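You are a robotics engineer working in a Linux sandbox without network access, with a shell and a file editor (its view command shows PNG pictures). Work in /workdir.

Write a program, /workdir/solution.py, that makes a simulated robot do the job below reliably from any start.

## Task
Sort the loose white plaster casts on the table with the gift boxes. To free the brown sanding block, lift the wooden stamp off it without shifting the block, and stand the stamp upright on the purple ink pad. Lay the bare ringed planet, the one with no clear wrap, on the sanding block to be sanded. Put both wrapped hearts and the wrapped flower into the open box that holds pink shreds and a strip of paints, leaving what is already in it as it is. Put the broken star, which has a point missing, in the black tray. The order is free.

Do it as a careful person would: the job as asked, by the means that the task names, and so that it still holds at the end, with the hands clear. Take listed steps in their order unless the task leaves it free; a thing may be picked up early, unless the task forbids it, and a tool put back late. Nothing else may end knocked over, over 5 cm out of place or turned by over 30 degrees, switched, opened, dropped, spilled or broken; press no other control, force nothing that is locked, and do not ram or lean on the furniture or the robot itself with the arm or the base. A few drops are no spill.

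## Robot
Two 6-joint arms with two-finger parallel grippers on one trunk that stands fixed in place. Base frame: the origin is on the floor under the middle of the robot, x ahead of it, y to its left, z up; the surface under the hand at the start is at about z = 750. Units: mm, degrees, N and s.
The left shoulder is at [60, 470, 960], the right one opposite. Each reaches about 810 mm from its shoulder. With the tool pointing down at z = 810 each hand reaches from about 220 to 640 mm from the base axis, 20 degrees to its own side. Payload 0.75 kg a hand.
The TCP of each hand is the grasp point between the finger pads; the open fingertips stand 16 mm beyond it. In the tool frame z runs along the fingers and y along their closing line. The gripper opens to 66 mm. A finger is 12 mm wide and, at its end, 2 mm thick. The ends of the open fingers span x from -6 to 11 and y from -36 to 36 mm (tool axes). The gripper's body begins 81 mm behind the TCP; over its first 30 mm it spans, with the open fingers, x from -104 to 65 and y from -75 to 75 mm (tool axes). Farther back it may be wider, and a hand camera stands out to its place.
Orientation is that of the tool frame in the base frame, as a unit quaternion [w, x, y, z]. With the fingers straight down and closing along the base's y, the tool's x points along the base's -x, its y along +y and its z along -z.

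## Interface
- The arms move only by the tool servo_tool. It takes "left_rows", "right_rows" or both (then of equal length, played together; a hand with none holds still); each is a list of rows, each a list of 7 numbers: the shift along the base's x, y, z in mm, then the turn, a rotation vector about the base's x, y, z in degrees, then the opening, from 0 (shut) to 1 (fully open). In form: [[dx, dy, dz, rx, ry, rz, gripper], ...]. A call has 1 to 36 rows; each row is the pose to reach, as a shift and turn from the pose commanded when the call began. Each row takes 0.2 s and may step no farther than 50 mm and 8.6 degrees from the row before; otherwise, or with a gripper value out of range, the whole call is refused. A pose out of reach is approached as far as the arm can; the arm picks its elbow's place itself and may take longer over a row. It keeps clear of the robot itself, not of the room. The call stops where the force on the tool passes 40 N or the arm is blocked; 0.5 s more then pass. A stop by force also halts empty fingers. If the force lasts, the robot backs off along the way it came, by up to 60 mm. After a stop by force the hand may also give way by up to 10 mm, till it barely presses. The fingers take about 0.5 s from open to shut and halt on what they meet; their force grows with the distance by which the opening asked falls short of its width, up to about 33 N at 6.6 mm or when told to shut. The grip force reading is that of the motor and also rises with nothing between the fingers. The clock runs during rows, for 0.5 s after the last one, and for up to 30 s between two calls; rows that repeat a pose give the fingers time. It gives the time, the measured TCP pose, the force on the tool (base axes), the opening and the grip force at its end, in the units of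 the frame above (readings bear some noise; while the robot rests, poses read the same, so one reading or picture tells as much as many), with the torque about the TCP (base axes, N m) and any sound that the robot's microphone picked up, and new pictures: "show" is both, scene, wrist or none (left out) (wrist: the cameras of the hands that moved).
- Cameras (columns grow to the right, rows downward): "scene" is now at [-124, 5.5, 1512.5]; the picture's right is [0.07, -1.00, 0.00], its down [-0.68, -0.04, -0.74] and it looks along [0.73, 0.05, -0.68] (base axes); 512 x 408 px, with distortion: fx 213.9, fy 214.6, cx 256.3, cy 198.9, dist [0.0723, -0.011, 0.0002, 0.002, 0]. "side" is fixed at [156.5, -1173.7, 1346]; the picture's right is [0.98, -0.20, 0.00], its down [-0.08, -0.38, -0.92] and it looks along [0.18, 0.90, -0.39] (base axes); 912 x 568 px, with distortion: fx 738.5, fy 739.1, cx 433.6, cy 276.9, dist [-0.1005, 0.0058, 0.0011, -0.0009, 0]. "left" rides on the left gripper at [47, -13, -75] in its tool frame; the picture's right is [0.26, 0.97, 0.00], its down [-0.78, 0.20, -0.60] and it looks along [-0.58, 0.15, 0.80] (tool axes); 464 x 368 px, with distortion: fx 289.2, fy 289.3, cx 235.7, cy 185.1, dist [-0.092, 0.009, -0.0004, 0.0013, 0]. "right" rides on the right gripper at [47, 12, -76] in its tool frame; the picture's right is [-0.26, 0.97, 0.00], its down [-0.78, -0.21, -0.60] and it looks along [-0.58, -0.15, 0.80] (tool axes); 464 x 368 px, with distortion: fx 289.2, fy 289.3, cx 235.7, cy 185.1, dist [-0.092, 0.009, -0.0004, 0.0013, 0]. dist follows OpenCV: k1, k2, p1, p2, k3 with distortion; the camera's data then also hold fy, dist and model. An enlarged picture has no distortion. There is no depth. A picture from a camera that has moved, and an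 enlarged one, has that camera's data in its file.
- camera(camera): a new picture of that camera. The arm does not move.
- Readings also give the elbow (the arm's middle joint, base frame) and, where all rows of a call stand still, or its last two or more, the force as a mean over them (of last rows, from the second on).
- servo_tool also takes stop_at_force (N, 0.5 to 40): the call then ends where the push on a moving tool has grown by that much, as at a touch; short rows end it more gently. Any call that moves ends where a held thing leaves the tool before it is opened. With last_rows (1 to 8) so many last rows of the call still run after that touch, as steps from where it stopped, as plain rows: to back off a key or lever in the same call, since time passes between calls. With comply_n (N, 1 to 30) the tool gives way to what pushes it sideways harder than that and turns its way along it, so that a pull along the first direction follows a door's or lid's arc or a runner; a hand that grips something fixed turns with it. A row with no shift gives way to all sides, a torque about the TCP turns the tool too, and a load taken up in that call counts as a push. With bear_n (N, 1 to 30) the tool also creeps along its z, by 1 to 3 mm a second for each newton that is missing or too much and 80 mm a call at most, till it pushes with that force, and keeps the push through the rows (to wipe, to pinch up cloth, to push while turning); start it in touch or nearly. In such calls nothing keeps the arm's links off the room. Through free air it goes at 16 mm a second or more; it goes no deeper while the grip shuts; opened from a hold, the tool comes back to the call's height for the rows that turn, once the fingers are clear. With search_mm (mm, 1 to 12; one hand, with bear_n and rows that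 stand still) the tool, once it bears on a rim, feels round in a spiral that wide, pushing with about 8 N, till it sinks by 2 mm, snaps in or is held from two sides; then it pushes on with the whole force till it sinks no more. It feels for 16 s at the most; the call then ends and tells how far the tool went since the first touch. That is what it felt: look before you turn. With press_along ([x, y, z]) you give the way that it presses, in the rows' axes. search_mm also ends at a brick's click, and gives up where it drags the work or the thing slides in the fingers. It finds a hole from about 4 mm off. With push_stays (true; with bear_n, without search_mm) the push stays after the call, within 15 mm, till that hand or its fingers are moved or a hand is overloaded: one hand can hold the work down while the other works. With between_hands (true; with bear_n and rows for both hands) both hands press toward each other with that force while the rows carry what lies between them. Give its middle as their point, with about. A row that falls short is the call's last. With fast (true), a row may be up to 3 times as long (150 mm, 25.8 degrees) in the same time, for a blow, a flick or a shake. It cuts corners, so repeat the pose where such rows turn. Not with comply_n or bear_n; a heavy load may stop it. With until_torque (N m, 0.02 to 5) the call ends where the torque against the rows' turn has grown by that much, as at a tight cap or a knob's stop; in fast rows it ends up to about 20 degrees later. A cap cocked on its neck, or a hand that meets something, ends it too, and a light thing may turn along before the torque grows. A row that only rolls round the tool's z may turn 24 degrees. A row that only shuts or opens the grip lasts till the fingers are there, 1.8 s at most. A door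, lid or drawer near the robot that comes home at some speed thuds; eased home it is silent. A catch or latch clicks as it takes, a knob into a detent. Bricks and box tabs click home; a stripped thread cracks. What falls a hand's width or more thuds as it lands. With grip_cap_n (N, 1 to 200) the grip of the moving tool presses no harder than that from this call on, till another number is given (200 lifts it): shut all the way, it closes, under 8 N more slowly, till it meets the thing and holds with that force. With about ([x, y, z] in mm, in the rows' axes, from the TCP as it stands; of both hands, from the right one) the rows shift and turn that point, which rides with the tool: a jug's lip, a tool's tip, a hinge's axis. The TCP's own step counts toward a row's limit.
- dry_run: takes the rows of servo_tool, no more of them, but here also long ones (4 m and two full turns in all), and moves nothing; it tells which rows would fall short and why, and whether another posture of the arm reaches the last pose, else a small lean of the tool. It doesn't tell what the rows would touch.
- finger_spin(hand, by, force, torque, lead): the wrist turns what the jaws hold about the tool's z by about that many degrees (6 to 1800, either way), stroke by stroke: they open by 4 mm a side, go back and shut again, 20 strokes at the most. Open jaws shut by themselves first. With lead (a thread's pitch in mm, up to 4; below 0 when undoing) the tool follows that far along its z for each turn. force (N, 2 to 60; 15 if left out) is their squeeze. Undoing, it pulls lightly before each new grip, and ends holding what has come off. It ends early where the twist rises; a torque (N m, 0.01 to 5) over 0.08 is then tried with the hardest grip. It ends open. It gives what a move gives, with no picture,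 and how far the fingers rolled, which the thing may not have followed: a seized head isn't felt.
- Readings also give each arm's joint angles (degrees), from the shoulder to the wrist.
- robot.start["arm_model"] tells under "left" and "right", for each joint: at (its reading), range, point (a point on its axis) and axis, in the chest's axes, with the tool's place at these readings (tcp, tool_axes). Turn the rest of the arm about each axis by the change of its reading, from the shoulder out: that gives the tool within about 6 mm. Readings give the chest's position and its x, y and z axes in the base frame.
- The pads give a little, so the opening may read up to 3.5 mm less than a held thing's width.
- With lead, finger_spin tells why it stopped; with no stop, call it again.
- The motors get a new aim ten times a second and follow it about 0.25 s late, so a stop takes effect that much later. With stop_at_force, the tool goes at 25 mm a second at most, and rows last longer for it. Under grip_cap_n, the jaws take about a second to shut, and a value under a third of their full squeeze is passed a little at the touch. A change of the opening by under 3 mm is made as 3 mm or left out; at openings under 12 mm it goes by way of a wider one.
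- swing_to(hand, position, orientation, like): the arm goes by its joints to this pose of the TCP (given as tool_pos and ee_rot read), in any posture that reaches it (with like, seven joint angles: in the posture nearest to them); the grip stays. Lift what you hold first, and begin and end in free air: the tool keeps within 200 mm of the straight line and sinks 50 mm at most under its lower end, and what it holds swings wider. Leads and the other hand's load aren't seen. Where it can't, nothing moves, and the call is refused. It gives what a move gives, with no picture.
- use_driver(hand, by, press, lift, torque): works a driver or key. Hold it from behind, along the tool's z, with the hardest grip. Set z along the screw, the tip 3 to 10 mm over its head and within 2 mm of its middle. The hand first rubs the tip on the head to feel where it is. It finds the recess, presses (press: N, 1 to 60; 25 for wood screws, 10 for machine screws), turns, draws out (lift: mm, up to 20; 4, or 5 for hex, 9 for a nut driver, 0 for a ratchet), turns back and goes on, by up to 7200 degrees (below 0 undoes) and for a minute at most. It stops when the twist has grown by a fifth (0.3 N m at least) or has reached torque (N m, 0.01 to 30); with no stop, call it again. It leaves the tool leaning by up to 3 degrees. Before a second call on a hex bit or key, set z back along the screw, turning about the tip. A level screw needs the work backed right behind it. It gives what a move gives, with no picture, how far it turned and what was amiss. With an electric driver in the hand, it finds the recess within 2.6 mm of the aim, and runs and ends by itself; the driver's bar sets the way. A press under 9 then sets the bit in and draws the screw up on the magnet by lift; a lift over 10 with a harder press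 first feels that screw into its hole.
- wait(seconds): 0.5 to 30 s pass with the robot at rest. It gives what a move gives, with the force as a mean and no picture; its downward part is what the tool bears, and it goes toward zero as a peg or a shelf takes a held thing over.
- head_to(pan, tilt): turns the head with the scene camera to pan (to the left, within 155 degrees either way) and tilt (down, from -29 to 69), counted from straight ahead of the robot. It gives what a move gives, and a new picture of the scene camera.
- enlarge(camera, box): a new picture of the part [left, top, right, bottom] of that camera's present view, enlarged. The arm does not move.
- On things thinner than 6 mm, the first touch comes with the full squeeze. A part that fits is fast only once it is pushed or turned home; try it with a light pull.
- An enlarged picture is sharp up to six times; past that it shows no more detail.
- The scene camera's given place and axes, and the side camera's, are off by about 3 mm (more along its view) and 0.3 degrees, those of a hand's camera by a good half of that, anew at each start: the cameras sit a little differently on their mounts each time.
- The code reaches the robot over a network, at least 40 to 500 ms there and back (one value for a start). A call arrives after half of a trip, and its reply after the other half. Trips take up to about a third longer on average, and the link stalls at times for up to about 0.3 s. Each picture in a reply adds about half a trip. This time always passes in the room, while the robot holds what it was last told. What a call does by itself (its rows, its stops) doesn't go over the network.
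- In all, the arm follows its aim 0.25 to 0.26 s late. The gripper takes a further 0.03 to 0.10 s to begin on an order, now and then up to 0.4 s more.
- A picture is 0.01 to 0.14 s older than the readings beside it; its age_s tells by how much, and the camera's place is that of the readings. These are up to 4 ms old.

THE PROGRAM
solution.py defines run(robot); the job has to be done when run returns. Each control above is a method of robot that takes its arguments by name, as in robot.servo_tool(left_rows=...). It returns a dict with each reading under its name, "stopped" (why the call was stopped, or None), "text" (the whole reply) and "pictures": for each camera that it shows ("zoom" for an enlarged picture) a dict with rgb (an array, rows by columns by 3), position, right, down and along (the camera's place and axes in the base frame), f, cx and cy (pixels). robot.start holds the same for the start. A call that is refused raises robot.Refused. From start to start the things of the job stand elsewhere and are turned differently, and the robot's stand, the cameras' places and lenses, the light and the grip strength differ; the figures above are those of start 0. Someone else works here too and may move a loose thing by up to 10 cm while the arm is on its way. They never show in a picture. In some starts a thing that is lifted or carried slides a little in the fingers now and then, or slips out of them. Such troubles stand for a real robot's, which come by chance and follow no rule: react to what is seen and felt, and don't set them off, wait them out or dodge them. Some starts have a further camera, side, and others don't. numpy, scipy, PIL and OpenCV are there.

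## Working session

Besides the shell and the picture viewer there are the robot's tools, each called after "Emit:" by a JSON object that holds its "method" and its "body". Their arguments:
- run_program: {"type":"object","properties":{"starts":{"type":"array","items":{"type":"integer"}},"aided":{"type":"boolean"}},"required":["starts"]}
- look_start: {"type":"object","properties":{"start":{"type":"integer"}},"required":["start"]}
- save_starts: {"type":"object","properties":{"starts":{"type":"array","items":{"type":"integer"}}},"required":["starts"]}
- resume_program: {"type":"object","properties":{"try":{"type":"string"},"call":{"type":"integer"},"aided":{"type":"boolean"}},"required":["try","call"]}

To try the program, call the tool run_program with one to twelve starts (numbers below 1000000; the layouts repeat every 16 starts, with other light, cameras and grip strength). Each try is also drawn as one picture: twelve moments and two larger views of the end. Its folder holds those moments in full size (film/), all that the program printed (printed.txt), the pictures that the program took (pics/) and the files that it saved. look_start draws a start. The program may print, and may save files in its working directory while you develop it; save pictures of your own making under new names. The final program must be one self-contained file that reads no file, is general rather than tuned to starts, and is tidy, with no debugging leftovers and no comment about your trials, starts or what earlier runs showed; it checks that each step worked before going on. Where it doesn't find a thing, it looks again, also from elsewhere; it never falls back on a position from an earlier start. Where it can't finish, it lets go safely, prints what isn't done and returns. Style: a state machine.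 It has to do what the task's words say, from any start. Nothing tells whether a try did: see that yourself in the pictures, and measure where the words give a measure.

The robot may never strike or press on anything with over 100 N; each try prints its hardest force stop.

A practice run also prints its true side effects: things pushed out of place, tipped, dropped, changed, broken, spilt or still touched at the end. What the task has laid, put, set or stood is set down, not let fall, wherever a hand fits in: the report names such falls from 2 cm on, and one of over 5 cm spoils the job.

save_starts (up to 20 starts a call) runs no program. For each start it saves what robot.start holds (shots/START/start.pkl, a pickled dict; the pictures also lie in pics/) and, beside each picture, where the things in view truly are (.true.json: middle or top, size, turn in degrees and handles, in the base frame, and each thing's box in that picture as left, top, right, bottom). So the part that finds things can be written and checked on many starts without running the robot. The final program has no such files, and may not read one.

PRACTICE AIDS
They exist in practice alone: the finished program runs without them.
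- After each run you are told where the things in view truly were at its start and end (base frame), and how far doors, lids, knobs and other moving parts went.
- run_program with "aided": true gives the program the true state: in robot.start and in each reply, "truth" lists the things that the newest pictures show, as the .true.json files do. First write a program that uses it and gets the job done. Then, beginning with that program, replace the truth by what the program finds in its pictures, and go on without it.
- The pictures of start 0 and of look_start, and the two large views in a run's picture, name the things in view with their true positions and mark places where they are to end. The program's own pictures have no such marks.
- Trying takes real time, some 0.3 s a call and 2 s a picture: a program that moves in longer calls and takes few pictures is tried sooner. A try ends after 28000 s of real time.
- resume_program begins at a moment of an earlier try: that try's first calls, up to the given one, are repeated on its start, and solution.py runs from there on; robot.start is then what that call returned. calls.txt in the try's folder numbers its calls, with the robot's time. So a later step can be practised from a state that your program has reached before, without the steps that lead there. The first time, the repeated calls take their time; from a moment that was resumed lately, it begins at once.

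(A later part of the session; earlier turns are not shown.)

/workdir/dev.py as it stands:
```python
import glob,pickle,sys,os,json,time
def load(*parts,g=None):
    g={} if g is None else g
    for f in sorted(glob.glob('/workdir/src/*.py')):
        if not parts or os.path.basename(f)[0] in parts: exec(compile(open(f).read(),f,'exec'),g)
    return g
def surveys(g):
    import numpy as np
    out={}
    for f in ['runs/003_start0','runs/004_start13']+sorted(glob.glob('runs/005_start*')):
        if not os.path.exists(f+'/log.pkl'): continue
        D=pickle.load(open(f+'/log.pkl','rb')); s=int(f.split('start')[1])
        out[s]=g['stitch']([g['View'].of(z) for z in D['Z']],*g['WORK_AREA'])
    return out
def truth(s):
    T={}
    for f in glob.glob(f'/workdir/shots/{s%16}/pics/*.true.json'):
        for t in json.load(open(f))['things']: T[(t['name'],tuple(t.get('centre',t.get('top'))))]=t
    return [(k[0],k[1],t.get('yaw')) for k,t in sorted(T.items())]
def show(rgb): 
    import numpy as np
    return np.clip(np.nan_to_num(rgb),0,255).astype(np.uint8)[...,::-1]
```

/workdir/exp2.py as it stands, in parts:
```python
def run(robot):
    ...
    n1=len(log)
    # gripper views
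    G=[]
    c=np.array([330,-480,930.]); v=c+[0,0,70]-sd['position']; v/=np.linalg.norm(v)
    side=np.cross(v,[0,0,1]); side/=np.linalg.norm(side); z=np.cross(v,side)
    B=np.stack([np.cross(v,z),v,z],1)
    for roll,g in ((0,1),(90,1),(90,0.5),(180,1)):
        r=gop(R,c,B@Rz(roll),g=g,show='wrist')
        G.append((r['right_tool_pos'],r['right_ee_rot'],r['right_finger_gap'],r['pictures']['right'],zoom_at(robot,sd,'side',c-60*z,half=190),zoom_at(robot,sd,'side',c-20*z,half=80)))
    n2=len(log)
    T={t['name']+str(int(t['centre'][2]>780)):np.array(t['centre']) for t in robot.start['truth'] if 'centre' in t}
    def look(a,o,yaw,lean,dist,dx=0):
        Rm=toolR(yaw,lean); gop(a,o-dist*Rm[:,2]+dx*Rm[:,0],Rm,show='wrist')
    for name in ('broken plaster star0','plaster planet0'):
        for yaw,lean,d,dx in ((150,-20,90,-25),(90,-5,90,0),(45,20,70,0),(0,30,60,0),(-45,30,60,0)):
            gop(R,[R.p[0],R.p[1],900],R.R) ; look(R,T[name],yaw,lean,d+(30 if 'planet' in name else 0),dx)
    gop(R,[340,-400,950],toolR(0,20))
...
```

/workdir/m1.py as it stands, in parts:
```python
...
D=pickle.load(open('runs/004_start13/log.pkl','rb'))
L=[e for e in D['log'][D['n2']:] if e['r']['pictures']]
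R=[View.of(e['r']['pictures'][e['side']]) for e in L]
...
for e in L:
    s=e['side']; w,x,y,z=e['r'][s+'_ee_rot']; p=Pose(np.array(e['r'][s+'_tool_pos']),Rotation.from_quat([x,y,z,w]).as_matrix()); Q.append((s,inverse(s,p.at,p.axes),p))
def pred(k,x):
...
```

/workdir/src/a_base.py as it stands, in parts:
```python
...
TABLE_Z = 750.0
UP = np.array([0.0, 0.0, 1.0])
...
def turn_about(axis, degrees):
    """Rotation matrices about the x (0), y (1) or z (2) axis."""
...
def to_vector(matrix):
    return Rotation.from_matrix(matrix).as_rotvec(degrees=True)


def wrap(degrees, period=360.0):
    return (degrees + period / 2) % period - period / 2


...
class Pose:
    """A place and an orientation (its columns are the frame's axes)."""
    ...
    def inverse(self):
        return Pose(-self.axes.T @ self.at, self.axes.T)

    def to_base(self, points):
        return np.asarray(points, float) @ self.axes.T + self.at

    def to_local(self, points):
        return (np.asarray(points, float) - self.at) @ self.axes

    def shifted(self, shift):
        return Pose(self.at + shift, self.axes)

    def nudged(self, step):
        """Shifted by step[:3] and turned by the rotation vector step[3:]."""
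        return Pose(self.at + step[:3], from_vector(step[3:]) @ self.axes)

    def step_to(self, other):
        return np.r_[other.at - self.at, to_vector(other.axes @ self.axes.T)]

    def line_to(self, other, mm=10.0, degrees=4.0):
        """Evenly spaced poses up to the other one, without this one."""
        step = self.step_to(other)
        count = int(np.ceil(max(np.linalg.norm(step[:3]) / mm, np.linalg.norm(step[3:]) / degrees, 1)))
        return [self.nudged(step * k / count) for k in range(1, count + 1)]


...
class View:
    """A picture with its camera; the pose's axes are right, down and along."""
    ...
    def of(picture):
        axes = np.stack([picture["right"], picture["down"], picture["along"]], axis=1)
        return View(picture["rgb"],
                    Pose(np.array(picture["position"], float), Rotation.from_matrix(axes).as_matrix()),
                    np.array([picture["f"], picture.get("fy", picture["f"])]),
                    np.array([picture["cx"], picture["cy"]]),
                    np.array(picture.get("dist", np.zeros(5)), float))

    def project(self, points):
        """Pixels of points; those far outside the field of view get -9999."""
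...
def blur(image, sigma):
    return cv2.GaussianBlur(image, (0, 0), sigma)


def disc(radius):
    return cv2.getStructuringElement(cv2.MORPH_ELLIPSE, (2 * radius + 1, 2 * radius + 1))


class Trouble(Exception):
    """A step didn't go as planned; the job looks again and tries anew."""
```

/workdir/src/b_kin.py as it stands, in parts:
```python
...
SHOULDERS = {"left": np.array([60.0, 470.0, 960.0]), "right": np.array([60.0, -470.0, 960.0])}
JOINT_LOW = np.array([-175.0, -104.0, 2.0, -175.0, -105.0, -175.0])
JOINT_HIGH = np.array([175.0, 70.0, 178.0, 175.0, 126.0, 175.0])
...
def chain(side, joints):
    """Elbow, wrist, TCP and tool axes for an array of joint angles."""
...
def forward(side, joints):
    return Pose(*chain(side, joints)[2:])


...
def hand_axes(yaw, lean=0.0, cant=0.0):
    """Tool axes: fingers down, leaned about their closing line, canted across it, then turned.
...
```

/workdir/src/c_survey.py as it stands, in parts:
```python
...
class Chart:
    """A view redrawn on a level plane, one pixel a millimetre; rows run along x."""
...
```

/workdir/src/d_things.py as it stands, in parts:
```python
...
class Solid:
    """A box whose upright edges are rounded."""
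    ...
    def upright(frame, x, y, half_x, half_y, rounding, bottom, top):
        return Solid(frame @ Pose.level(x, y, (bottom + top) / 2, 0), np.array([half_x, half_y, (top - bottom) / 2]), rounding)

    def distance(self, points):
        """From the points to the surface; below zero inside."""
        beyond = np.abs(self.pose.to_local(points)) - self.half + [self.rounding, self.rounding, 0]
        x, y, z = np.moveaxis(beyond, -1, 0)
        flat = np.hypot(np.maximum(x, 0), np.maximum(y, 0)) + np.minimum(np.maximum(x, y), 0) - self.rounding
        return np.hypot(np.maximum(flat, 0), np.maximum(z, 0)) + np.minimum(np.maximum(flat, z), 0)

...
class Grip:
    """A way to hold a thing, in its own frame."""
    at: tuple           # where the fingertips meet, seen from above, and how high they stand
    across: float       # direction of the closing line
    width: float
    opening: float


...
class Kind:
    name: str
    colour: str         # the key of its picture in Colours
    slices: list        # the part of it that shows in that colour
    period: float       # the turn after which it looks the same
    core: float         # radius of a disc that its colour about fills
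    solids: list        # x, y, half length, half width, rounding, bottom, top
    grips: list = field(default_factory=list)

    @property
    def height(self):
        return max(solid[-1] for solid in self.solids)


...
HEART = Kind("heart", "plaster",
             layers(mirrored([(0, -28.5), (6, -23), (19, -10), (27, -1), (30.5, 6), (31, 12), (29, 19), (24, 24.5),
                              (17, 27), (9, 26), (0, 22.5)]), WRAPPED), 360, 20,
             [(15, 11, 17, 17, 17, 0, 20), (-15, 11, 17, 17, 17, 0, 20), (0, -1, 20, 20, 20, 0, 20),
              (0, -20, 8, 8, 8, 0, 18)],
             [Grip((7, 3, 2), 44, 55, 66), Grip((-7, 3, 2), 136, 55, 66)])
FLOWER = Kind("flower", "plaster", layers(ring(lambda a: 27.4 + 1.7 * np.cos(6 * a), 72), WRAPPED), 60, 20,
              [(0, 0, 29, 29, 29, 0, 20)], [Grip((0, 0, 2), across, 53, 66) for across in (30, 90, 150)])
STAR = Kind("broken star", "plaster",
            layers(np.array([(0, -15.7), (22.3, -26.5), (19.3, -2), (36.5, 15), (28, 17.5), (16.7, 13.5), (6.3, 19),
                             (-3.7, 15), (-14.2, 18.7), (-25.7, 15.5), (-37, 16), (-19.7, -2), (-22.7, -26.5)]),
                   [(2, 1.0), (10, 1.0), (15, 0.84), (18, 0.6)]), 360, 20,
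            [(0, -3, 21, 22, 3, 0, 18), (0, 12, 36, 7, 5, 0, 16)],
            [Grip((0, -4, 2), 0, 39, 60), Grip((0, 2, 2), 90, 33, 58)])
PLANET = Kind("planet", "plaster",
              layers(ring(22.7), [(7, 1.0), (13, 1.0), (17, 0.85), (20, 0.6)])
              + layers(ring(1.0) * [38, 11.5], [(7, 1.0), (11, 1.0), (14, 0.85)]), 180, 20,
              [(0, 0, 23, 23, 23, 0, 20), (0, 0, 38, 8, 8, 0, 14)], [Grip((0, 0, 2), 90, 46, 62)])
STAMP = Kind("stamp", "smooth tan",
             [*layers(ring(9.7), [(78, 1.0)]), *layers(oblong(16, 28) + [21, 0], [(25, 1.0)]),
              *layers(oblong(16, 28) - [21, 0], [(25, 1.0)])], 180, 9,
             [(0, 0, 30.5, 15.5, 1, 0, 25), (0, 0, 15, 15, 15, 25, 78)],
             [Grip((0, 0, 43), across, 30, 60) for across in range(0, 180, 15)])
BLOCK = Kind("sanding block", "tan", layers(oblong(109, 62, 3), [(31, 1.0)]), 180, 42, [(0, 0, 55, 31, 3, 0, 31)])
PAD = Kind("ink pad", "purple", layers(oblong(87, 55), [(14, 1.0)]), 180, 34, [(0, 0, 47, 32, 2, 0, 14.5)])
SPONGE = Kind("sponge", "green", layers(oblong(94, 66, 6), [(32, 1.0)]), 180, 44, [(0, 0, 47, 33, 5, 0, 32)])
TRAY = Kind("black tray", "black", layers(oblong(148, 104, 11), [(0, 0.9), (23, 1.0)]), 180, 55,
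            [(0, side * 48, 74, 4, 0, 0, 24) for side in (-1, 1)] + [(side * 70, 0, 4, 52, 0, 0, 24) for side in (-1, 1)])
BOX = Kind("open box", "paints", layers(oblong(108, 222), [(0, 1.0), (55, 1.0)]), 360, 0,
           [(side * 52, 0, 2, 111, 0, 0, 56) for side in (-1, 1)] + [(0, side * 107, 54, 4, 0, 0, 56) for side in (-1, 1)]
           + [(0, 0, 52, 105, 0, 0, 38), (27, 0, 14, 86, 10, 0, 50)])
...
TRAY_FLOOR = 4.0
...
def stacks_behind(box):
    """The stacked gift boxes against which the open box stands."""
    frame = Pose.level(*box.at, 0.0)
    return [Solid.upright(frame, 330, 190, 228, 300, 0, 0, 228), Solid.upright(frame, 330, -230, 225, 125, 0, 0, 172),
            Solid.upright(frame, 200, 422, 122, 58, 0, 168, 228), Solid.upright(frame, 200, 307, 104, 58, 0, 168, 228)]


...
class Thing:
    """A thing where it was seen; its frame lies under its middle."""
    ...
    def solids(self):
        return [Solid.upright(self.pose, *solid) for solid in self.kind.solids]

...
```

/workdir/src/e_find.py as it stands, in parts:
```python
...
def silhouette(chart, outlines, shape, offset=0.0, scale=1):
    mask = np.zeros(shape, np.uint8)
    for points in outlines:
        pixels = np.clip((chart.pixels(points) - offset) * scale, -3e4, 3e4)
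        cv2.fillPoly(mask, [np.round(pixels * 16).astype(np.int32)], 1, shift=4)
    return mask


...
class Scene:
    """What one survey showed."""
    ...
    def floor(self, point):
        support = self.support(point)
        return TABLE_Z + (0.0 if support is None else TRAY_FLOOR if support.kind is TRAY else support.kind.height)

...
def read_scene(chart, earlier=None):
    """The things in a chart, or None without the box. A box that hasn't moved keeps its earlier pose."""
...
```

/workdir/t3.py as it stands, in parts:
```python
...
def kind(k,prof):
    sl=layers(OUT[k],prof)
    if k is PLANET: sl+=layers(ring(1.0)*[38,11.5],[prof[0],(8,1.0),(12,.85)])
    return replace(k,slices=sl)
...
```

```bash
cd /workdir; cat > src/f_arm.py <<'E'
# --------------------------------------------------------------------------
# Learning where a hand truly is, from the table's pattern in its pictures
# --------------------------------------------------------------------------

PATCH = 11


def texture(chart):
    """The chart's fine pattern, freed of brightness and contrast."""
    seen = chart.seen.astype(np.float32)
    grey = np.log(chart.rgb.mean(axis=-1).clip(0) + 12)

    def mean(image, sigma):
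        return blur(image * seen, sigma) / (blur(seen, sigma) + 1e-6)

    fine = mean(grey, 0.9) - mean(grey, 5)
    return np.float32(fine / np.sqrt(mean(fine * fine, 6) + 0.015 ** 2) * seen)


class TableMap:
    """The bare table top as the head camera saw it."""

    def __init__(self, view, scene):
        self.chart = Chart.of(view, *WORK_AREA, TABLE_Z + 0.5)
        self.texture = texture(self.chart)
        outlines = [outline for solid in scene.solids() for outline in solid.outlines()]
        self.bare = self.chart.seen & (silhouette(self.chart, outlines, self.chart.seen.shape) == 0)

    def matches(self, view, reach):
        """Points of the table and the pixels at which the view shows them, sought within a reach."""
        corner, size = self.chart.corner, np.array(self.bare.shape)
        first = np.clip(view.pose.at[:2] - 260 - corner[:2], 0, size - 100).astype(int)
        last = np.minimum(first + 520, size)
        chart = Chart.of(view, corner[:2] + first, corner[:2] + last, corner[2])
        window = np.s_[first[0]:last[0], first[1]:last[1]]
        mine, known, wide = texture(chart), self.texture[window], PATCH + reach
        usable = cv2.erode(np.uint8(chart.seen), disc(PATCH + 3)) & cv2.erode(np.uint8(self.bare[window]), disc(6))
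        points, guesses = [], []
        for i, j in np.argwhere(usable[wide:-wide:7, wide:-wide:7]) * 7 + wide:
            scores = cv2.matchTemplate(known[i - wide:i + wide + 1, j - wide:j + wide + 1],
                                       mine[i - PATCH:i + PATCH + 1, j - PATCH:j + PATCH + 1], cv2.TM_CCOEFF_NORMED)
            a, b = np.unravel_index(scores.argmax(), scores.shape)
            if scores[a, b] > 0.6 and 0 < min(a, b) and max(a, b) < 2 * reach:
                before, after = scores[[a - 1, a], [b, b - 1]], scores[[a + 1, a], [b, b + 1]]
                peak = np.array([a, b]) - reach + 0.5 * (before - after) / (before + after - 2 * scores[a, b] - 1e-6)
                guesses.append(chart.corner + [i, j, 0])
                points.append(guesses[-1] + [*peak, 0])
        return np.reshape(points, (-1, 3)), view.project(np.reshape(guesses, (-1, 3)))


class Calibration:
    """A Kalman filter over an arm's joint offsets, the shift of its base and the seat of its camera."""
    START = np.array([1.2, 1.5, 2, 3, 3.5, 3.5, 10, 10, 10, 1.5, 1.5, 1.5, 0.2, 0.2, 0.2])
    DRIFT = np.array([0.1, 0.1, 0.1, 0.3, 0.3, 0.3, 0.6, 0.6, 0.6, 0, 0, 0, 0, 0, 0])

    def __init__(self, side):
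        self.side = side
        self.state = np.zeros(15)
        self.spread = np.diag(self.START ** 2)
        self.pictures = 0
        self.random = np.random.default_rng(0)

    def hand(self, joints, state=None):
        state = self.state if state is None else state
        return forward(self.side, joints + state[:6]).shifted(state[6:9])

    def joints(self, poses):
        """The joint readings at which the hand truly has these poses."""
        at, axes = np.array([pose.at for pose in poses]), np.array([pose.axes for pose in poses])
        return inverse(self.side, at - self.state[6:9], axes) - self.state[:6]

    def corrected(self, view, joints, state=None):
        state = self.state if state is None else state
        seat = forward(self.side, joints).inverse() @ view.pose
        return replace(view, pose=self.hand(joints, state) @ seat.nudged(state[9:]))

    def learn(self, view, joints, table):
        """Updates the filter from a picture; nothing changes unless enough of the table agrees."""
        spread, state = self.spread + np.diag(self.DRIFT ** 2), self.state

        def change(slopes, misses, noise):
            slopes = slopes.reshape(-1, 15)
            posterior = np.linalg.inv(np.linalg.inv(spread) + slopes.T @ slopes / noise ** 2)
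            return posterior @ slopes.T @ misses.ravel() / noise ** 2, posterior

        for reach in ((32, 8, 3), (12, 3))[self.pictures > 0]:
            guess = self.corrected(view, joints, state)
            points, pixels = table.matches(guess, reach)
            if len(points) < 15:
                return False
            slopes = np.stack([(self.corrected(view, joints, state + step).project(points) - guess.project(points)) / 0.01
                               for step in np.eye(15) * 0.01], axis=-1)
            misses = pixels - guess.project(points) + slopes @ (state - self.state)
            agree, tolerance = np.zeros(len(points), bool), 1.6 + reach / 14
            for _ in range(400 if reach > 8 else 60):
                few = self.random.choice(len(points), 3, replace=False)
                step, _ = change(slopes[few], misses[few], 0.7)
                if step @ np.linalg.solve(spread, step) < 30:
                    agree = max(agree, np.linalg.norm(misses - slopes @ step, axis=1) < tolerance, key=np.sum)
            if agree.sum() < 15:
                return False
            step, posterior = change(slopes[agree], misses[agree], np.sqrt(agree.sum() / 15))
            state = self.state + step
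        if agree.sum() < 25 or agree.mean() < 0.5:
            return False
        self.state, self.spread, self.pictures = state, posterior, self.pictures + 1
        return True


# --------------------------------------------------------------------------
# Driving an arm
# --------------------------------------------------------------------------

FULL_OPENING = 66.0
LAG_RISING = np.array([0.18, 0.12, 0.1, 0.15, 0.25, 0.25])
LAG_FALLING = np.array([-0.2, -1.5, -0.98, -0.25, -0.42, -0.25])
LEAST_WRIST_BEND = 14.0


class Arm:
    """Moves one arm along joint paths, leading each joint by what friction and gravity hold it back."""

    def __init__(self, robot, side):
        self.robot, self.side = robot, side
        self.calibration = Calibration(side)
        self.opening = FULL_OPENING
        self.read(robot.start)
        self.command = forward(side, self.joints + (LAG_RISING + LAG_FALLING) / 2)

    def read(self, reply):
        w, x, y, z = reply[self.side + "_ee_rot"]
        at = np.array(reply[self.side + "_tool_pos"], float)
        self.joints = inverse(self.side, at, Rotation.from_quat([x, y, z, w]).as_matrix())
        self.gap = reply[self.side + "_finger_gap"]

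    @property
    def pose(self):
        return self.calibration.hand(self.joints)

    def joints_for(self, poses):
        """Joint readings for the poses; NaN where one is beyond reach or the wrist is too straight."""
        joints = self.calibration.joints(poses)
        good = ((joints > JOINT_LOW + 3) & (joints < JOINT_HIGH - 3)).all(axis=1)
        good &= (joints[:, 4] > LEAST_WRIST_BEND) & (joints[:, 2] > 12)
        return np.where(good[:, None], joints, np.nan)

    def servo(self, steps, **options):
        rows = [[*map(float, step), self.opening / FULL_OPENING] for step in steps]
        reply = self.robot.servo_tool(**{self.side + "_rows": rows}, **options)
        self.read(reply)
        return reply

    def follow(self, path, **options):
        """Runs through the joint readings; returns why the arm was stopped, or None."""
        if not np.isfinite(path).all():
            raise Trouble(f"the {self.side} arm can't reach there")
        for part in np.array_split(path, int(np.ceil(len(path) / 24))):
            before, commands = self.joints, []
            lag = np.clip(inverse(self.side, self.command.at, self.command.axes) - before, LAG_FALLING, LAG_RISING)
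            for joints in part:
                moves = np.abs(joints - before) > 0.03
                lag = np.where(moves, np.where(joints > before, LAG_RISING, LAG_FALLING), lag)
                before = np.where(moves, joints, before)
                commands.append(forward(self.side, joints + lag))
            reply = self.servo([self.command.step_to(pose) for pose in commands + commands[-1:]], **options)
            miss = self.joints - part[-1]
            if reply["stopped"] or "short" in reply["text"]:
                self.command = forward(self.side, self.joints + (LAG_RISING + LAG_FALLING) / 2)
                return reply["stopped"] or "it fell short"
            self.command = forward(self.side, part[-1] + lag + 0.6 * np.clip(miss, -1.5, 1.5))
        return None

    def run(self, path):
        stopped = self.follow(path)
        if stopped:
            raise Trouble(f"the {self.side} arm was stopped: {stopped}")

    def line(self, *poses, mm=8.0):
        """The joint path along straight lines through the poses."""
        corners = [self.pose, *poses]
        return self.joints_for([pose for a, b in zip(corners, corners[1:]) for pose in a.line_to(b, mm)])

    def set_fingers(self, opening):
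        self.opening = float(np.clip(opening, 0, FULL_OPENING))
        self.servo([np.zeros(6)] * 2)

    def look(self, table):
        """The hand camera's view, after learning from it where the hand is."""
        reply = self.robot.camera(camera=self.side)
        self.read(reply)
        view = View.of(reply["pictures"][self.side])
        self.calibration.learn(view, self.joints, table)
        return self.calibration.corrected(view, self.joints)
E
cat > t4.py <<'E'
from dev import *
load('a','b','c','d','e','f',g=globals())
np.set_printoptions(precision=1,suppress=True,linewidth=200)
S=surveys(globals())
def qof(e):
    s=e['side']; w,x,y,z=e['r'][s+'_ee_rot']; return inverse(s,np.array(e['r'][s+'_tool_pos']),Rotation.from_quat([x,y,z,w]).as_matrix())
for f in ['runs/004_start13']+sorted(glob.glob('runs/005*')):
    if not os.path.exists(f+'/log.pkl'): continue
    s=int(f.split('start')[1]); D=pickle.load(open(f+'/log.pkl','rb')); sc=read_scene(Chart.of(S[s],*WORK_AREA,760)); M=TableMap(S[s],sc)
    for side in ('left','right'):
        C=Calibration(side); o=[]; t=time.time()
        for e in D['log'][D.get('n2',0):]:
            if e['side']!=side or side not in e['r'].get('pictures',{}): continue
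            q=qof(e); a=C.hand(q); ok=C.learn(View.of(e['r']['pictures'][side]),q,M); d=a.step_to(C.hand(q))
            o.append(('%.1f/%.1f'%(np.linalg.norm(d[:3]),np.linalg.norm(d[3:]))) if ok else 'X')
        print(s,side,*o,C.state,'%.1fs'%(time.time()-t))
E
python3 t4.py
```

```text
13 left 2.4/0.4 5.8/1.9 2.4/0.5 2.3/0.2 1.5/0.4 2.2/0.4 X 4.1/0.7 X 1.4/0.3 1.0/0.1 X X X [ 0.3  0.2  0.6 -0.1 -0.8  0.2  1.2  1.7  4.3  0.7 -1.1  0.2 -0.2  0.2  0. ] 2.1s
13 right 7.4/5.8 7.9/2.3 4.6/1.0 1.6/0.8 3.4/0.4 2.4/0.5 2.2/0.7 2.0/0.3 2.0/0.5 0.9/0.2 [ 0.6 -0.8  1.3 -0.9  3.4 -4.5 19.   6.8 -1.5 -2.4  2.1  0.8  0.1  0.1 -0.1] 2.6s
16 left 3.5/3.4 4.1/0.7 3.5/0.5 1.1/0.2 [-0.6 -0.2  0.5  1.5 -1.4  1.8 -3.4 -7.9  2.6  0.5  1.3 -0.1  0.   0.  -0. ] 0.8s
16 right 9.0/2.4 1.6/0.2 2.8/0.2 0.9/0.1 [-0.1 -0.1  0.5 -0.3  1.1 -2.2  0.2 -5.4 -1.1 -2.4  0.2  0.3 -0.  -0.  -0. ] 1.9s
17 left 5.9/4.3 0.6/0.3 2.8/0.2 1.4/0.3 [-0.1 -0.4 -0.   1.7 -1.3  2.4  1.  -2.8 -2.   0.4  1.6  0.1 -0.1  0.  -0. ] 1.0s
17 right 3.5/4.2 1.7/0.2 1.6/0.1 0.3/0.2 [-0.8  0.1 -0.2  3.1  2.3  0.5 10.6 -6.4 -1.3 -0.8  0.5  0.2 -0.  -0.  -0. ] 1.7s
18 left 8.3/2.9 2.7/0.4 1.4/0.3 1.0/0.1 [ 0.2 -0.3  0.2 -2.8 -1.   1.3 -7.8  2.5  2.3  0.3  0.5 -0.2  0.  -0.  -0. ] 0.9s
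18 right 5.9/0.9 1.2/0.2 0.4/0.1 0.4/0.2 [-0.2 -0.2  0.5  1.  -0.3 -0.6 -3.2 -5.1  2.1 -0.3  0.2 -0.2 -0.  -0.  -0. ] 1.9s
19 left 4.5/1.5 2.3/0.4 2.1/0.2 1.2/0.2 [-0.2 -0.3 -0.2  0.3  1.9  0.8  3.3 -1.7 -3.  -0.5  0.2  0.2  0.  -0.   0. ] 1.1s
19 right 6.1/1.8 2.8/0.4 1.4/0.2 0.9/0.2 [ 0.   0.2  0.2 -1.9 -0.9  1.5 -0.7 -0.2  5.1  0.9  1.6 -0.3 -0.1  0.1 -0. ] 1.6s
20 left 3.3/2.0 0.7/0.2 1.0/0.2 0.6/0.1 [ 0.2 -0.3 -0.  -1.4 -1.2 -0.1 -6.   5.7 -1.1 -0.4  0.5  0.1  0.  -0.  -0. ] 1.0s
20 right 5.2/3.0 0.8/0.1 1.3/0.1 0.1/0.1 [ 0.   0.   0.1 -2.   0.6  3.1 -1.7  5.8  2.7  0.7 -0.4 -0.2  0.  -0.   0. ] 1.7s
22 left 2.2/3.6 4.8/0.9 1.8/0.1 0.5/0.2 [  0.4  -0.2   0.7  -2.4  -4.    0.3 -10.6   4.4   2.1   0.7   1.   -0.2  -0.1   0.   -0. ] 0.8s
22 right 6.8/4.6 2.0/0.2 0.8/0.2 0.6/0.0 [ 0.6 -0.2  0.4 -2.2 -1.  -2.8 -5.3  8.1 -3.1  0.9 -1.   0.2  0.  -0.   0. ] 2.0s
23 left 7.5/3.4 5.4/0.9 2.2/0.3 1.1/0.2 [ -0.8  -0.2   0.2   3.9   0.4  -1.1  -9.5 -13.3   0.1   1.1   1.5  -0.2  -0.1   0.   -0. ] 1.0s
23 right 9.8/8.9 1.4/0.3 0.8/0.2 0.3/0.1 [ 1.1  0.   0.3 -6.2  0.1 -3.6 -7.8 10.3  2.4  1.   0.6 -0.3  0.   0.  -0. ] 1.7s
```

```bash
cd /workdir; sed -i 's/((32, 8, 3), (12, 3))/((42, 10, 3), (12, 3))/' src/f_arm.py
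python3 - <<'E'
p='src/d_things.py'; s=open(p).read()
s=s.replace('''    at: tuple           # where the fingertips meet, seen from above, and how high they stand
    across: float       # direction of the closing line
    width: float
    opening: float
''','''    at: tuple           # the point midway between the two contacts
    across: float       # direction of the closing line
    width: float
    opening: float
    depth: float = 12.0  # where along the tool's z the pads touch

    def hand(self, flip, lean, cant):
        axes = hand_axes(self.across - 90 + flip, lean, cant)
        return Pose(self.at - axes @ [2.5, 0, self.depth], axes)
''')
s=s.replace("    grips: list = field(default_factory=list)\n","    grips: list = field(default_factory=list)\n    tugs: list = field(default_factory=list)    # holds that only serve to drag it into the open\n")
s=s.replace("(7, 3, 2)","(7, 3, 7.5)").replace("(-7, 3, 2)","(-7, 3, 7.5)").replace("(0, 0, 2)","(0, 0, 7.5)").replace("(0, -4, 2)","(0, -4, 7.5)").replace("(0, 2, 2)","(0, 2, 7.5)")
s=s.replace("[Grip((0, 0, 7.5), 90, 46, 62)])","[Grip((0, 0, 7.5), 90, 46, 60)],\n              [Grip((x, 0, 7.5), 90, 16, 29) for x in (-30, 30)])")
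s=s.replace("Grip((0, 0, 43), across, 30, 60)","Grip((0, 0, 65), across, 30, 60, -3)")
open(p,'w').write(s)
E
cat > src/g_plan.py <<'E'
# --------------------------------------------------------------------------
# Planning grasps and ways that keep the hand clear
# --------------------------------------------------------------------------

BASE = Pose.level(0, 0, 0, 0)
TABLE = Solid.upright(BASE, 700, 0, 520, 900, 0, 0, TABLE_Z)
ROBOT = [Solid.upright(BASE, 0, 0, 180, 700, 0, 0, 835)] + [
    Solid.upright(BASE, *shoulder[:2], 70, 70, 70, 0, 1020) for shoulder in SHOULDERS.values()]
HAND_BLOCKS = [((-17, -77, -98), (32, 77, -70)), ((45, -25, -88), (68, 25, -62)), ((-105, -23, -143), (-60, 23, -103)),
               ((-60, -25, -140), (25, 25, -120)), ((-30, -25, -215), (30, 25, -140))]
LEANS = (-30, -20, -10, 0, 10, 20, 30)
HOVER = Pose(np.array([8.0, 0.0, -70.0]), np.eye(3))
BOX_SLOTS = (-64.0, 64.0, 0.0)
BOX_FILL = 42.0
ROOMY = 10.0


def hand_points(gap):
    """Points on the fingers and along the edges of the hand's parts, in the tool frame."""
    points = []
    for z in (17, 11, 4, -4, -13, -24, -37, -50, -62):
        back, front = (np.interp(z, [-55, -50, 17], ends) for ends in ([-19, -25, -3.5], [19, 29, 8.5]))
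        points += itertools.product((back, (back + front) / 2, front),
                                    np.outer([-1, 1], gap / 2 + np.array([0, min(2 + 0.42 * (17 - z), 28)])).ravel(), [z])
    for low, high in HAND_BLOCKS:
        grid = np.array(list(itertools.product(*(np.linspace(a, b, (b - a) // 14 + 2) for a, b in zip(low, high)))))
        points += list(grid[((grid == low) | (grid == high)).sum(axis=1) >= 2])
    return np.array(points, float)


def body_points(kind):
    """Points round a thing, in its own frame."""
    rims = [solid.outlines() for solid in Thing(kind, BASE).solids()]
    return np.concatenate([outline for rim in rims for outline in (rim[0], rim[len(rim) // 2])])


def clearances(poses, points, solids):
    """For each hand pose, how far the points stay from the solids, less a slack that grows toward the wrist."""
    at, axes = np.array([pose.at for pose in poses]), np.array([pose.axes for pose in poses])
    placed = points @ np.swapaxes(axes, 1, 2) + at[:, None]
    slack, least = np.clip(0.04 * (17 - points[:, 2]), 0, 4), np.full(len(poses), 60.0)
    for solid in solids:
        near = solid.distance(at - 100 * axes[..., 2]) < 190
        if near.any():
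            least[near] = np.minimum(least[near], (solid.distance(placed[near]) - slack).min(axis=1))
    return least


def sunk(solids, z):
    """The solids, with those that reach no higher than a floor at z moved out of the fingertips' way."""
    return [replace(solid, pose=solid.pose.shifted(-14 * UP)) if solid.pose.at[2] + solid.half[2] < z + 2 else solid
            for solid in solids]


def joint_path(side, corners, mm):
    """Joint readings along straight lines in joint space, in steps that move the hand little."""
    path = []
    for start, end in zip(corners, corners[1:]):
        _, _, at, axes = chain(side, np.linspace(start, end, 21))
        length = np.linalg.norm(np.diff(at, axis=0), axis=1).max() * 20
        turn = np.linalg.norm(to_vector(axes[1:] @ np.swapaxes(axes[:-1], 1, 2)), axis=1).max() * 20
        path += list(np.linspace(start, end, int(max(length / mm, turn / 5.5)) + 2)[1:])
    return np.array(path)


def route(arm, goal, scene, margin=18.0):
    """A joint path through free air to a pose: straight, or by ways that rise and draw back at the ends."""
    solids, points = scene.solids() + ROBOT + [TABLE], hand_points(arm.opening)
    end, best = arm.joints_for([goal])[0], (-np.inf, None)
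    needed = min(margin, clearances([arm.pose, goal], points, solids).min() - 1.5)
    lifts = [np.array([-back, 0, up]) for up, back in ((0, 0), (50, 0), (50, 40), (110, 0), (110, 45), (180, 20), (180, 70))]
    for first, last in sorted(itertools.product(lifts, lifts), key=lambda pair: np.abs(pair).sum()):
        between = arm.joints_for([arm.pose.shifted(first), goal.shifted(last)])
        corners = [arm.joints, *between[[first.any(), last.any()]], end]
        if np.isfinite(corners).all():
            room = clearances([arm.calibration.hand(q) for q in joint_path(arm.side, corners, 15)], points, solids).min()
            best = max(best, (room, corners), key=lambda option: option[0])
            if room >= needed:
                break
    if best[0] < min(needed, 4):
        raise Trouble(f"no free way for the {arm.side} arm")
    return joint_path(arm.side, best[1], 28)


@dataclass(frozen=True)
class Goal:
    """A pose in which a thing may be set down, and how much it is disliked."""
    pose: Pose
    cost: float = 0.0
    slot: float = None


@dataclass(frozen=True)
class Move:
    """One arm takes one thing and sets it down elsewhere."""
    arm: Arm
    thing: Thing
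    grip: Grip
    hold: Pose          # of the hand, in the thing's frame
    cost: float
    room: float
    goal: Goal = None
    target: Thing = None
    way: list = None    # poses of the thing between lifting and lowering

    @property
    def grasp(self):
        return self.thing.pose @ self.hold


def discomfort(joints):
    """A cost for postures near a straight wrist or a stretched elbow; infinite beyond reach."""
    cost = 0.25 * np.maximum(32 - joints[:, 4], 0) + 0.15 * np.maximum(40 - joints[:, 2], 0)
    return np.nan_to_num(cost, nan=np.inf)


def tightness(room):
    return np.maximum(ROOMY - room, 0) + np.maximum(4 - room, 0) * 2


def grasps(arms, thing, grips, scene, cants=(0, -5, 5)):
    """The ways to take the thing, best first."""
    solids, moves = sunk(scene.solids(without=thing) + ROBOT, thing.pose.at[2]), []
    for grip in grips:
        options = list(itertools.product((0, 180), LEANS, cants))
        holds = [grip.hand(*option) for option in options]
        stages = [[thing.pose @ hold @ Pose(HOVER.at * share, HOVER.axes) for hold in holds] for share in (0, 0.3, 0.6, 1)]
        rooms = np.min([clearances(poses, hand_points(grip.opening), solids) for poses in stages], axis=0)
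        for arm in arms:
            start, above = arm.joints_for(stages[0]), arm.joints_for(stages[-1])
            costs = (np.maximum(discomfort(start), discomfort(above)) + tightness(rooms)
                     + [0.004 * lean ** 2 + 0.5 * abs(cant) for _, lean, cant in options]
                     + 0.004 * abs(thing.pose.at[1] - SHOULDERS[arm.side][1]))
            smooth = np.abs(start - above).max(axis=1) < 45
            moves += [Move(arm, thing, grip, hold, cost, room)
                      for hold, cost, room, fine in zip(holds, costs, rooms, smooth) if fine and room > -1]
    return sorted(moves, key=lambda move: move.cost)


def loaded_points(move, opening):
    return np.concatenate([hand_points(opening), move.hold.to_local(body_points(move.thing.kind))])


def carry_way(move, start, goal, scene):
    """The lowest, straightest way on which the held thing stays level and clear: (cost, poses of the thing)."""
    solids, points = scene.solids(without=move.thing) + ROBOT + [TABLE], loaded_points(move, move.grip.width)
    at_ends = clearances([start @ move.hold, goal @ move.hold], points, sunk(solids, max(start.at[2], goal.at[2]))).min()
    best = (np.inf, None)
    for rise, back in sorted(itertools.product((16, 26, 40, 65, 100), (0, 15, 30, 50)), key=lambda pair: pair[0] + 3 * pair[1]):
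        cost = 0.04 * (rise + 3 * back)
        if cost > best[0]:
            break
        level = max(start.at[2], goal.at[2]) + rise
        way = [end.shifted([-x, 0, level - end.at[2]]) for end, x in ((start, 0), (start, back), (goal, back), (goal, 0))]
        hands = [pose @ move.hold for a, b in zip(way, way[1:]) for pose in [a, *a.line_to(b, 10, 5)]]
        joints = move.arm.joints_for([start @ move.hold, *hands, goal @ move.hold])
        if np.abs(np.diff(joints, axis=0)).max() < 60:
            room = clearances(hands, points, solids).min()
            if room > min(at_ends - 2, 1):
                best = min(best, (cost + tightness(room) + discomfort(joints).max(), way), key=lambda option: option[0])
    return best


def with_goal(move, start, goals, scene):
    """The move with the best goal that it can reach from a pose of the thing, or None."""
    solids = sunk(scene.solids(without=move.thing) + ROBOT, min(goal.pose.at[2] for goal in goals))
    hands = [goal.pose @ move.hold for goal in goals]
    joints, points = move.arm.joints_for(hands), loaded_points(move, release_opening(move.grip))
    rooms = np.min([clearances([hand.shifted(UP * rise) for hand in hands], points, solids) for rise in (0, 12)], axis=0)
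    turns = np.abs([wrap(goal.pose.yaw - start.yaw) for goal in goals])
    costs = np.array([goal.cost for goal in goals]) + tightness(rooms) + discomfort(joints) + 0.015 * turns
    costs[(rooms < -3) | ~(np.abs(joints - move.arm.joints_for([start @ move.hold])).max(axis=1) < 160)] = np.inf
    for index in np.argsort(costs)[:3]:
        if np.isfinite(costs[index]):
            cost, way = carry_way(move, start, goals[index].pose, scene)
            if way:
                return replace(move, cost=move.cost + costs[index] + cost, goal=goals[index], way=way)
    return None


def release_opening(grip):
    return min(grip.width + (7 if grip.width > 50 else 14), FULL_OPENING)


def goals_at(target, thing, free_slots):
    """Where the thing may be set down on or in its target."""
    yaws = thing.pose.yaw + np.arange(-120, 121, 10)
    if target.kind is BOX:
        slots = [slot for slot in free_slots if slot] or free_slots or BOX_SLOTS
        return [Goal(Pose.level(*target.pose.to_base([x, slot + y, BOX_FILL]), yaw), 0.1 * abs(x + 16) + 0.3 * abs(y), slot)
                for slot in slots for x in (-16, -11) for y in (-3, 0, 3) for yaw in yaws]
    z = TABLE_Z + (TRAY_FLOOR if target.kind is TRAY else target.kind.height)
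    half, goals = np.abs(target.kind.slices[0][:, :2]).max(axis=0), []
    for yaw in yaws:
        pose = Pose.level(*target.pose.at[:2], z, yaw)
        reach = np.abs(target.pose.to_local(pose.to_base(body_points(thing.kind)))[:, :2]).max(axis=0)
        goals.append(Goal(pose, (0.2 if thing.kind is PLANET else 0.7) * np.maximum(reach + 8 - half, 0).max()))
    return goals


def plan_move(arms, thing, target, scene, free_slots):
    """The best way to bring the thing to its target, or None."""
    goals, best = goals_at(target, thing, free_slots), None
    for move in grasps(arms, thing, thing.kind.grips, scene)[:24]:
        if best and move.cost > best.first + 8:
            break
        whole = with_goal(move, thing.pose, goals, scene)
        if whole and (best is None or whole.cost < best.cost):
            best = whole
    return best and replace(best, target=target)


def plan_tug(arms, thing, scene):
    """A short drag that brings a hemmed-in thing to where it can be gripped properly, or None."""
    plans, solids = [], sunk(scene.solids(without=thing) + ROBOT, thing.pose.at[2])
    for move in grasps(arms, thing, thing.kind.tugs, scene, cants=(0, -8, 8))[:3]:
        points = loaded_points(move, move.grip.opening)
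        for length, heading in itertools.product((28, 38), range(0, 360, 30)):
            end = thing.pose.shifted(turn_about(2, heading)[:, 0] * length)
            hands = [pose @ move.hold for pose in thing.pose.line_to(end, 6)]
            rooms = clearances(hands, points, solids)
            if rooms.min() > -1 and rooms[-1] > 6 and np.isfinite(move.arm.joints_for(hands)).all():
                moved = replace(thing, pose=end)
                after = grasps(arms, moved, thing.kind.grips, Scene(scene.stacks, [moved if other is thing else other
                                                                                   for other in scene.things]), cants=(0,))
                if after and scene.floor(end.at) == thing.pose.at[2]:
                    cost = move.cost + after[0].cost + 0.05 * length + 0.2 * abs(end.at[0] - thing.pose.at[0])
                    plans.append(replace(move, cost=cost, goal=Goal(end), way=[]))
    return min(plans, key=lambda move: move.cost, default=None)
E
python3 - <<'E'
p='/workdir/src/g_plan.py'; s=open(p).read()
s=s.replace('''    goals, best = goals_at(target, thing, free_slots), None
    for move in grasps(arms, thing, thing.kind.grips, scene)[:24]:
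        if best and move.cost > best.first + 8:
            break
''','''    goals, best = goals_at(target, thing, free_slots), None
    moves = grasps(arms, thing, thing.kind.grips, scene)
    for count, move in enumerate(moves[:60]):
        if best and (move.cost > min(moves[0].cost + 8, best.cost) or count > 16):
            break
''')
open(p,'w').write(s)
E
cat > t5.py <<'E'
from dev import *
load('a','b','c','d','e','f','g',g=globals())
np.set_printoptions(precision=1,suppress=True,linewidth=200)
class R: pass
def mkarm(side):
    r=R(); r.start={side+'_ee_rot':[0,0,1,0],side+'_tool_pos':[290,520 if side=='left' else -520,1080],side+'_finger_gap':66}; return Arm(r,side)
K={'wrapped plaster heart':(HEART,(1,3.5)),'wrapped plaster flower':(FLOWER,(0,0)),'broken plaster star':(STAR,(2.5,4)),'plaster planet':(PLANET,(0,0)),'stamp':(STAMP,(0,0)),'sanding block':(BLOCK,(0,0)),'ink pad':(PAD,(0,0)),'black tray':(TRAY,(0,0)),'sample box':(BOX,(0,0))}
def scene_of(s):
    th=[]
    for n,c,y in truth(s):
        if n in K:
            k,o=K[n]; z=782 if c[2]>780 else 750
            th.append(Thing(k,Pose.level(c[0],c[1],z,y+90*(k is BOX))@Pose.level(*o,0,0)))
    b=[t for t in th if t.kind is BOX][0]; th.append(Thing(SPONGE,Pose.level(*(b.pose.at+[33,-169,0]),90)))
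    return Scene(stacks_behind(b.pose),th)
def desc(m):
    if m is None: return 'NONE'
    g=m.grasp; z=g.axes[:,2]; yaw=np.degrees(np.arctan2(-g.axes[0,1],g.axes[1,1])); q=m.arm.joints_for([g])[0]
    lean=np.degrees(np.arcsin(z@[np.cos(np.radians(yaw)),np.sin(np.radians(yaw)),0])); cant=np.degrees(np.arcsin(g.axes[2,1]))
    w='' if not m.way else 'up%d bk%d'%(m.way[0].at[2]-max(m.goal.pose.at[2],m.thing.pose.at[2]),m.way[0].at[0]-m.way[1].at[0])
    return '%s y%d l%d c%d q5=%d room%.0f t%d %s cost%.0f'%(m.arm.side[0],round(yaw),round(lean),round(cant),q[4],m.room,round(wrap(m.goal.pose.yaw-m.thing.pose.yaw)),w,m.cost)
if __name__=='__main__':
  for s in map(int,sys.argv[1:]):
    sc=scene_of(s); arms=[mkarm('left'),mkarm('right')]; free=list(BOX_SLOTS); o=[]; t0=time.time()
    H=sorted(sc.all(HEART),key=lambda t:t.pose.at[1])
    for th,tk in [(sc.one(STAR),TRAY),(H[0],BOX),(sc.one(STAMP),PAD),(sc.one(PLANET),None),(PLANET,BLOCK),(sc.one(FLOWER),BOX),(H[1],BOX)]:
        if th is PLANET: th=sc.one(PLANET)
        m=plan_move(arms,th,sc.one(tk),sc,free) if tk else plan_tug(arms,th,sc)
        r=''
        if m:
            try:
                m.arm.opening=m.grip.opening; r=len(route(m.arm,m.grasp@HOVER,sc))
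            except Trouble as e: r='NOROUTE'
            sc.things.remove(th); sc.things.append(Thing(th.kind,m.goal.pose))
            if m.goal.slot is not None: free.remove(m.goal.slot)
        o.append('%s: %s r%s'%(th.kind.name[-5:],desc(m),r))
    print(s,'%.0fs'%(time.time()-t0),' | '.join(o),flush=True)
E
python3 t5.py 0 1 2 3 4 5 6 7 > v/p1.txt 2>&1 & python3 t5.py 8 9 10 11 12 13 14 15 > v/p2.txt 2>&1; wait; cat v/p1.txt v/p2.txt
```

```text
0 11s  star: r y-10 l-10 c0 q5=40 room60 t0 up40 bk0 cost2 r11 | heart: l y44 l30 c-5 q5=70 room11 t0 up100 bk30 cost31 r33 | stamp: r y45 l10 c0 q5=46 room26 t-90 up16 bk0 cost4 r20 | lanet: r y180 l10 c-8 q5=51 room2 t0  cost22 r35 | lanet: r y0 l10 c0 q5=29 room15 t70 up26 bk0 cost5 r16 | lower: l y-137 l-30 c-5 q5=22 room18 t-50 up65 bk30 cost36 r32 | heart: l y145 l-30 c5 q5=23 room16 t-50 up40 bk50 cost43 r33
1 8s  star: r y141 l0 c0 q5=33 room44 t10 up40 bk0 cost2 r26 | heart: r y-136 l-20 c5 q5=31 room10 t0 up100 bk15 cost35 r42 | stamp: r y45 l10 c0 q5=41 room26 t-90 up16 bk0 cost3 r13 | lanet: r y0 l-10 c8 q5=54 room2 t0  cost20 r14 | lanet: r y0 l-10 c0 q5=51 room15 t-120 up65 bk0 cost5 r13 | lower: l y55 l20 c0 q5=33 room13 t-20 up100 bk0 cost23 r16 | heart: l y139 l-20 c5 q5=14 room0 t-40 up100 bk15 cost59 r30
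2 10s  star: r y94 l0 c0 q5=31 room41 t60 up40 bk0 cost3 r18 | heart: l y-136 l-30 c5 q5=81 room11 t0 up100 bk30 cost32 r35 | stamp: r y45 l10 c0 q5=42 room26 t-90 up16 bk0 cost4 r17 | lanet: r y180 l10 c-8 q5=49 room2 t0  cost21 r35 | lanet: r y0 l-10 c0 q5=49 room15 t-120 up65 bk0 cost6 r14 | lower: l y-155 l-10 c0 q5=16 room19 t-20 up100 bk15 cost31 r32 | heart: NONE r
3 8s  star: r y-69 l0 c0 q5=35 room21 t-10 up40 bk0 cost2 r13 | heart: r y44 l20 c0 q5=26 room8 t0 up100 bk30 cost37 r18 | stamp: r y45 l10 c0 q5=40 room26 t-90 up16 bk0 cost3 r11 | lanet: r y0 l-10 c8 q5=54 room2 t0  cost20 r13 | lanet: r y0 l-10 c0 q5=50 room15 t-120 up65 bk0 cost5 r12 | lower: l y-138 l-10 c0 q5=33 room14 t-80 up100 bk15 cost25 r30 | heart: l y-24 l20 c0 q5=15 room9 t-110 up100 bk15 cost34 r17
4 9s  star: r y70 l0 c0 q5=35 room25 t-40 up40 bk0 cost2 r13 | heart: r y-136 l-20 c5 q5=31 room10 t0 up100 bk15 cost35 r42 | stamp: r y45 l10 c0 q5=41 room26 t-90 up16 bk0 cost3 r13 | lanet: r y0 l-10 c8 q5=54 room2 t0  cost20 r14 | lanet: r y0 l-10 c0 q5=51 room15 t-120 up65 bk0 cost5 r13 | lower: l y-158 l-20 c-5 q5=24 room18 t20 up40 bk30 cost31 r35 | heart: l y-138 l0 c5 q5=32 room12 t-80 up100 bk15 cost25 r29
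5 8s  star: r y-58 l-10 c0 q5=31 room28 t40 up40 bk0 cost3 r12 | heart: r y-136 l-20 c5 q5=26 room10 t0 up100 bk30 cost35 r44 | stamp: r y45 l10 c0 q5=34 room26 t-90 up16 bk0 cost3 r12 | lanet: r y0 l-10 c8 q5=42 room2 t0  cost21 r12 | lanet: r y180 l10 c0 q5=39 room15 t-110 up16 bk15 cost8 r34 | lower: l y76 l20 c0 q5=36 room13 t-80 up40 bk30 cost26 r20 | heart: NONE r
6 9s  star: r y53 l-10 c0 q5=39 room39 t-30 up40 bk0 cost3 r12 | heart: l y-136 l-20 c5 q5=71 room10 t0 up100 bk30 cost32 r33 | stamp: r y45 l10 c0 q5=39 room26 t-90 up16 bk0 cost4 r17 | lanet: r y180 l10 c-8 q5=43 room2 t0  cost21 r35 | lanet: r y0 l-10 c0 q5=43 room15 t-120 up65 bk0 cost6 r13 | lower: l y-92 l-30 c5 q5=32 room13 t-90 up100 bk15 cost34 r23 | heart: l y-133 l20 c5 q5=33 room-0 t0 up100 bk0 cost45 r31
7 6s  star: r y3 l0 c0 q5=34 room39 t0 up40 bk0 cost2 r11 | heart: r y-136 l-20 c5 q5=31 room10 t0 up100 bk15 cost35 r42 | stamp: r y45 l10 c0 q5=41 room26 t-90 up16 bk0 cost3 r13 | lanet: r y0 l-10 c8 q5=54 room2 t0  cost20 r14 | lanet: r y0 l-10 c0 q5=51 room15 t-120 up65 bk0 cost5 r13 | lower: l y-116 l-20 c5 q5=39 room9 t-50 up100 bk15 cost30 r26 | heart: NONE r
8 9s  star: r y27 l0 c0 q5=42 room60 t0 up40 bk0 cost2 r11 | heart: r y-136 l-20 c5 q5=41 room10 t0 up26 bk50 cost38 r42 | stamp: r y45 l10 c0 q5=48 room26 t-90 up16 bk0 cost3 r16 | lanet: r y0 l-10 c8 q5=62 room2 t0  cost21 r17 | lanet: r y0 l10 c0 q5=31 room15 t70 up26 bk0 cost4 r14 | lower: l y-156 l-20 c-5 q5=25 room19 t-30 up26 bk30 cost29 r32 | heart: l y-139 l0 c0 q5=42 room8 t-70 up100 bk0 cost23 r29
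9 7s  star: r y-80 l0 c0 q5=39 room60 t-60 up40 bk0 cost3 r15 | heart: r y44 l30 c0 q5=19 room14 t-10 up100 bk15 cost45 r20 | stamp: r y45 l10 c0 q5=46 room26 t-90 up16 bk0 cost3 r14 | lanet: r y0 l-10 c8 q5=61 room2 t0  cost20 r16 | lanet: r y0 l10 c0 q5=29 room15 t70 up26 bk0 cost5 r12 | lower: l y-149 l-10 c0 q5=34 room18 t-30 up100 bk0 cost22 r32 | heart: l y135 l-30 c5 q5=15 room11 t-30 up100 bk30 cost47 r30
10 11s  star: r y-91 l0 c0 q5=35 room60 t40 up40 bk0 cost2 r17 | heart: l y-136 l-20 c5 q5=79 room10 t0 up26 bk50 cost35 r34 | stamp: r y45 l10 c0 q5=46 room26 t-90 up16 bk0 cost4 r18 | lanet: r y180 l10 c-8 q5=56 room2 t0  cost21 r35 | lanet: r y0 l10 c0 q5=29 room15 t70 up26 bk0 cost5 r15 | lower: l y-126 l-20 c0 q5=21 room11 t-70 up100 bk15 cost31 r29 | heart: l y61 l20 c-5 q5=25 room10 t-10 up100 bk15 cost35 r18
11 9s  star: r y-86 l10 c0 q5=38 room25 t-40 up40 bk0 cost4 r18 | heart: r y-136 l-20 c5 q5=34 room10 t0 up100 bk15 cost35 r44 | stamp: r y45 l10 c0 q5=39 room26 t-90 up16 bk0 cost3 r14 | lanet: r y0 l-10 c8 q5=48 room2 t0  cost21 r14 | lanet: r y0 l-10 c0 q5=47 room15 t-120 up65 bk0 cost5 r13 | lower: l y-80 l0 c0 q5=28 room10 t-90 up100 bk0 cost24 r18 | heart: l y-103 l0 c5 q5=26 room10 t70 up100 bk15 cost35 r22
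12 7s  star: r y70 l-10 c0 q5=31 room24 t-50 up40 bk0 cost3 r14 | heart: r y-136 l-20 c5 q5=32 room10 t0 up100 bk15 cost35 r46 | stamp: r y45 l10 c0 q5=36 room26 t-90 up16 bk0 cost3 r14 | lanet: r y0 l-10 c8 q5=42 room2 t0  cost21 r13 | lanet: r y180 l10 c0 q5=41 room15 t-110 up16 bk15 cost7 r34 | lower: l y63 l10 c5 q5=31 room16 t-20 up100 bk0 cost25 r16 | heart: NONE r
13 8s  star: r y-15 l0 c0 q5=36 room42 t0 up40 bk0 cost2 r11 | heart: l y-136 l-20 c5 q5=79 room10 t0 up26 bk50 cost35 r34 | stamp: r y45 l10 c0 q5=46 room26 t-90 up16 bk0 cost4 r18 | lanet: r y180 l10 c-8 q5=56 room2 t0  cost21 r35 | lanet: r y0 l10 c0 q5=29 room15 t70 up26 bk0 cost5 r15 | lower: l y-172 l0 c0 q5=32 room17 t-10 up100 bk0 cost22 r34 | heart: NONE r
14 14s  star: r y-171 l10 c0 q5=37 room47 t0 up40 bk0 cost2 r35 | heart: l y-136 l-20 c5 q5=62 room10 t0 up100 bk30 cost32 r30 | stamp: r y45 l10 c0 q5=43 room26 t-90 up16 bk0 cost4 r20 | lanet: r y180 l10 c-8 q5=45 room2 t0  cost22 r35 | lanet: r y0 l10 c-5 q5=32 room10 t60 up16 bk0 cost6 r16 | lower: l y-106 l-30 c5 q5=29 room15 t-70 up100 bk15 cost32 r29 | heart: l y-110 l0 c0 q5=22 room12 t-40 up100 bk15 cost26 r24
15 8s  star: r y4 l-10 c0 q5=56 room10 t50 up40 bk0 cost5 r15 | heart: l y-136 l-20 c5 q5=79 room10 t0 up26 bk50 cost35 r34 | stamp: r y45 l10 c0 q5=46 room26 t-90 up16 bk0 cost4 r18 | lanet: r y180 l10 c-8 q5=56 room2 t0  cost21 r35 | lanet: r y0 l10 c0 q5=29 room15 t70 up26 bk0 cost5 r15 | lower: l y-149 l0 c0 q5=33 room9 t-30 up100 bk15 cost25 r31 | heart: NONE r
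```

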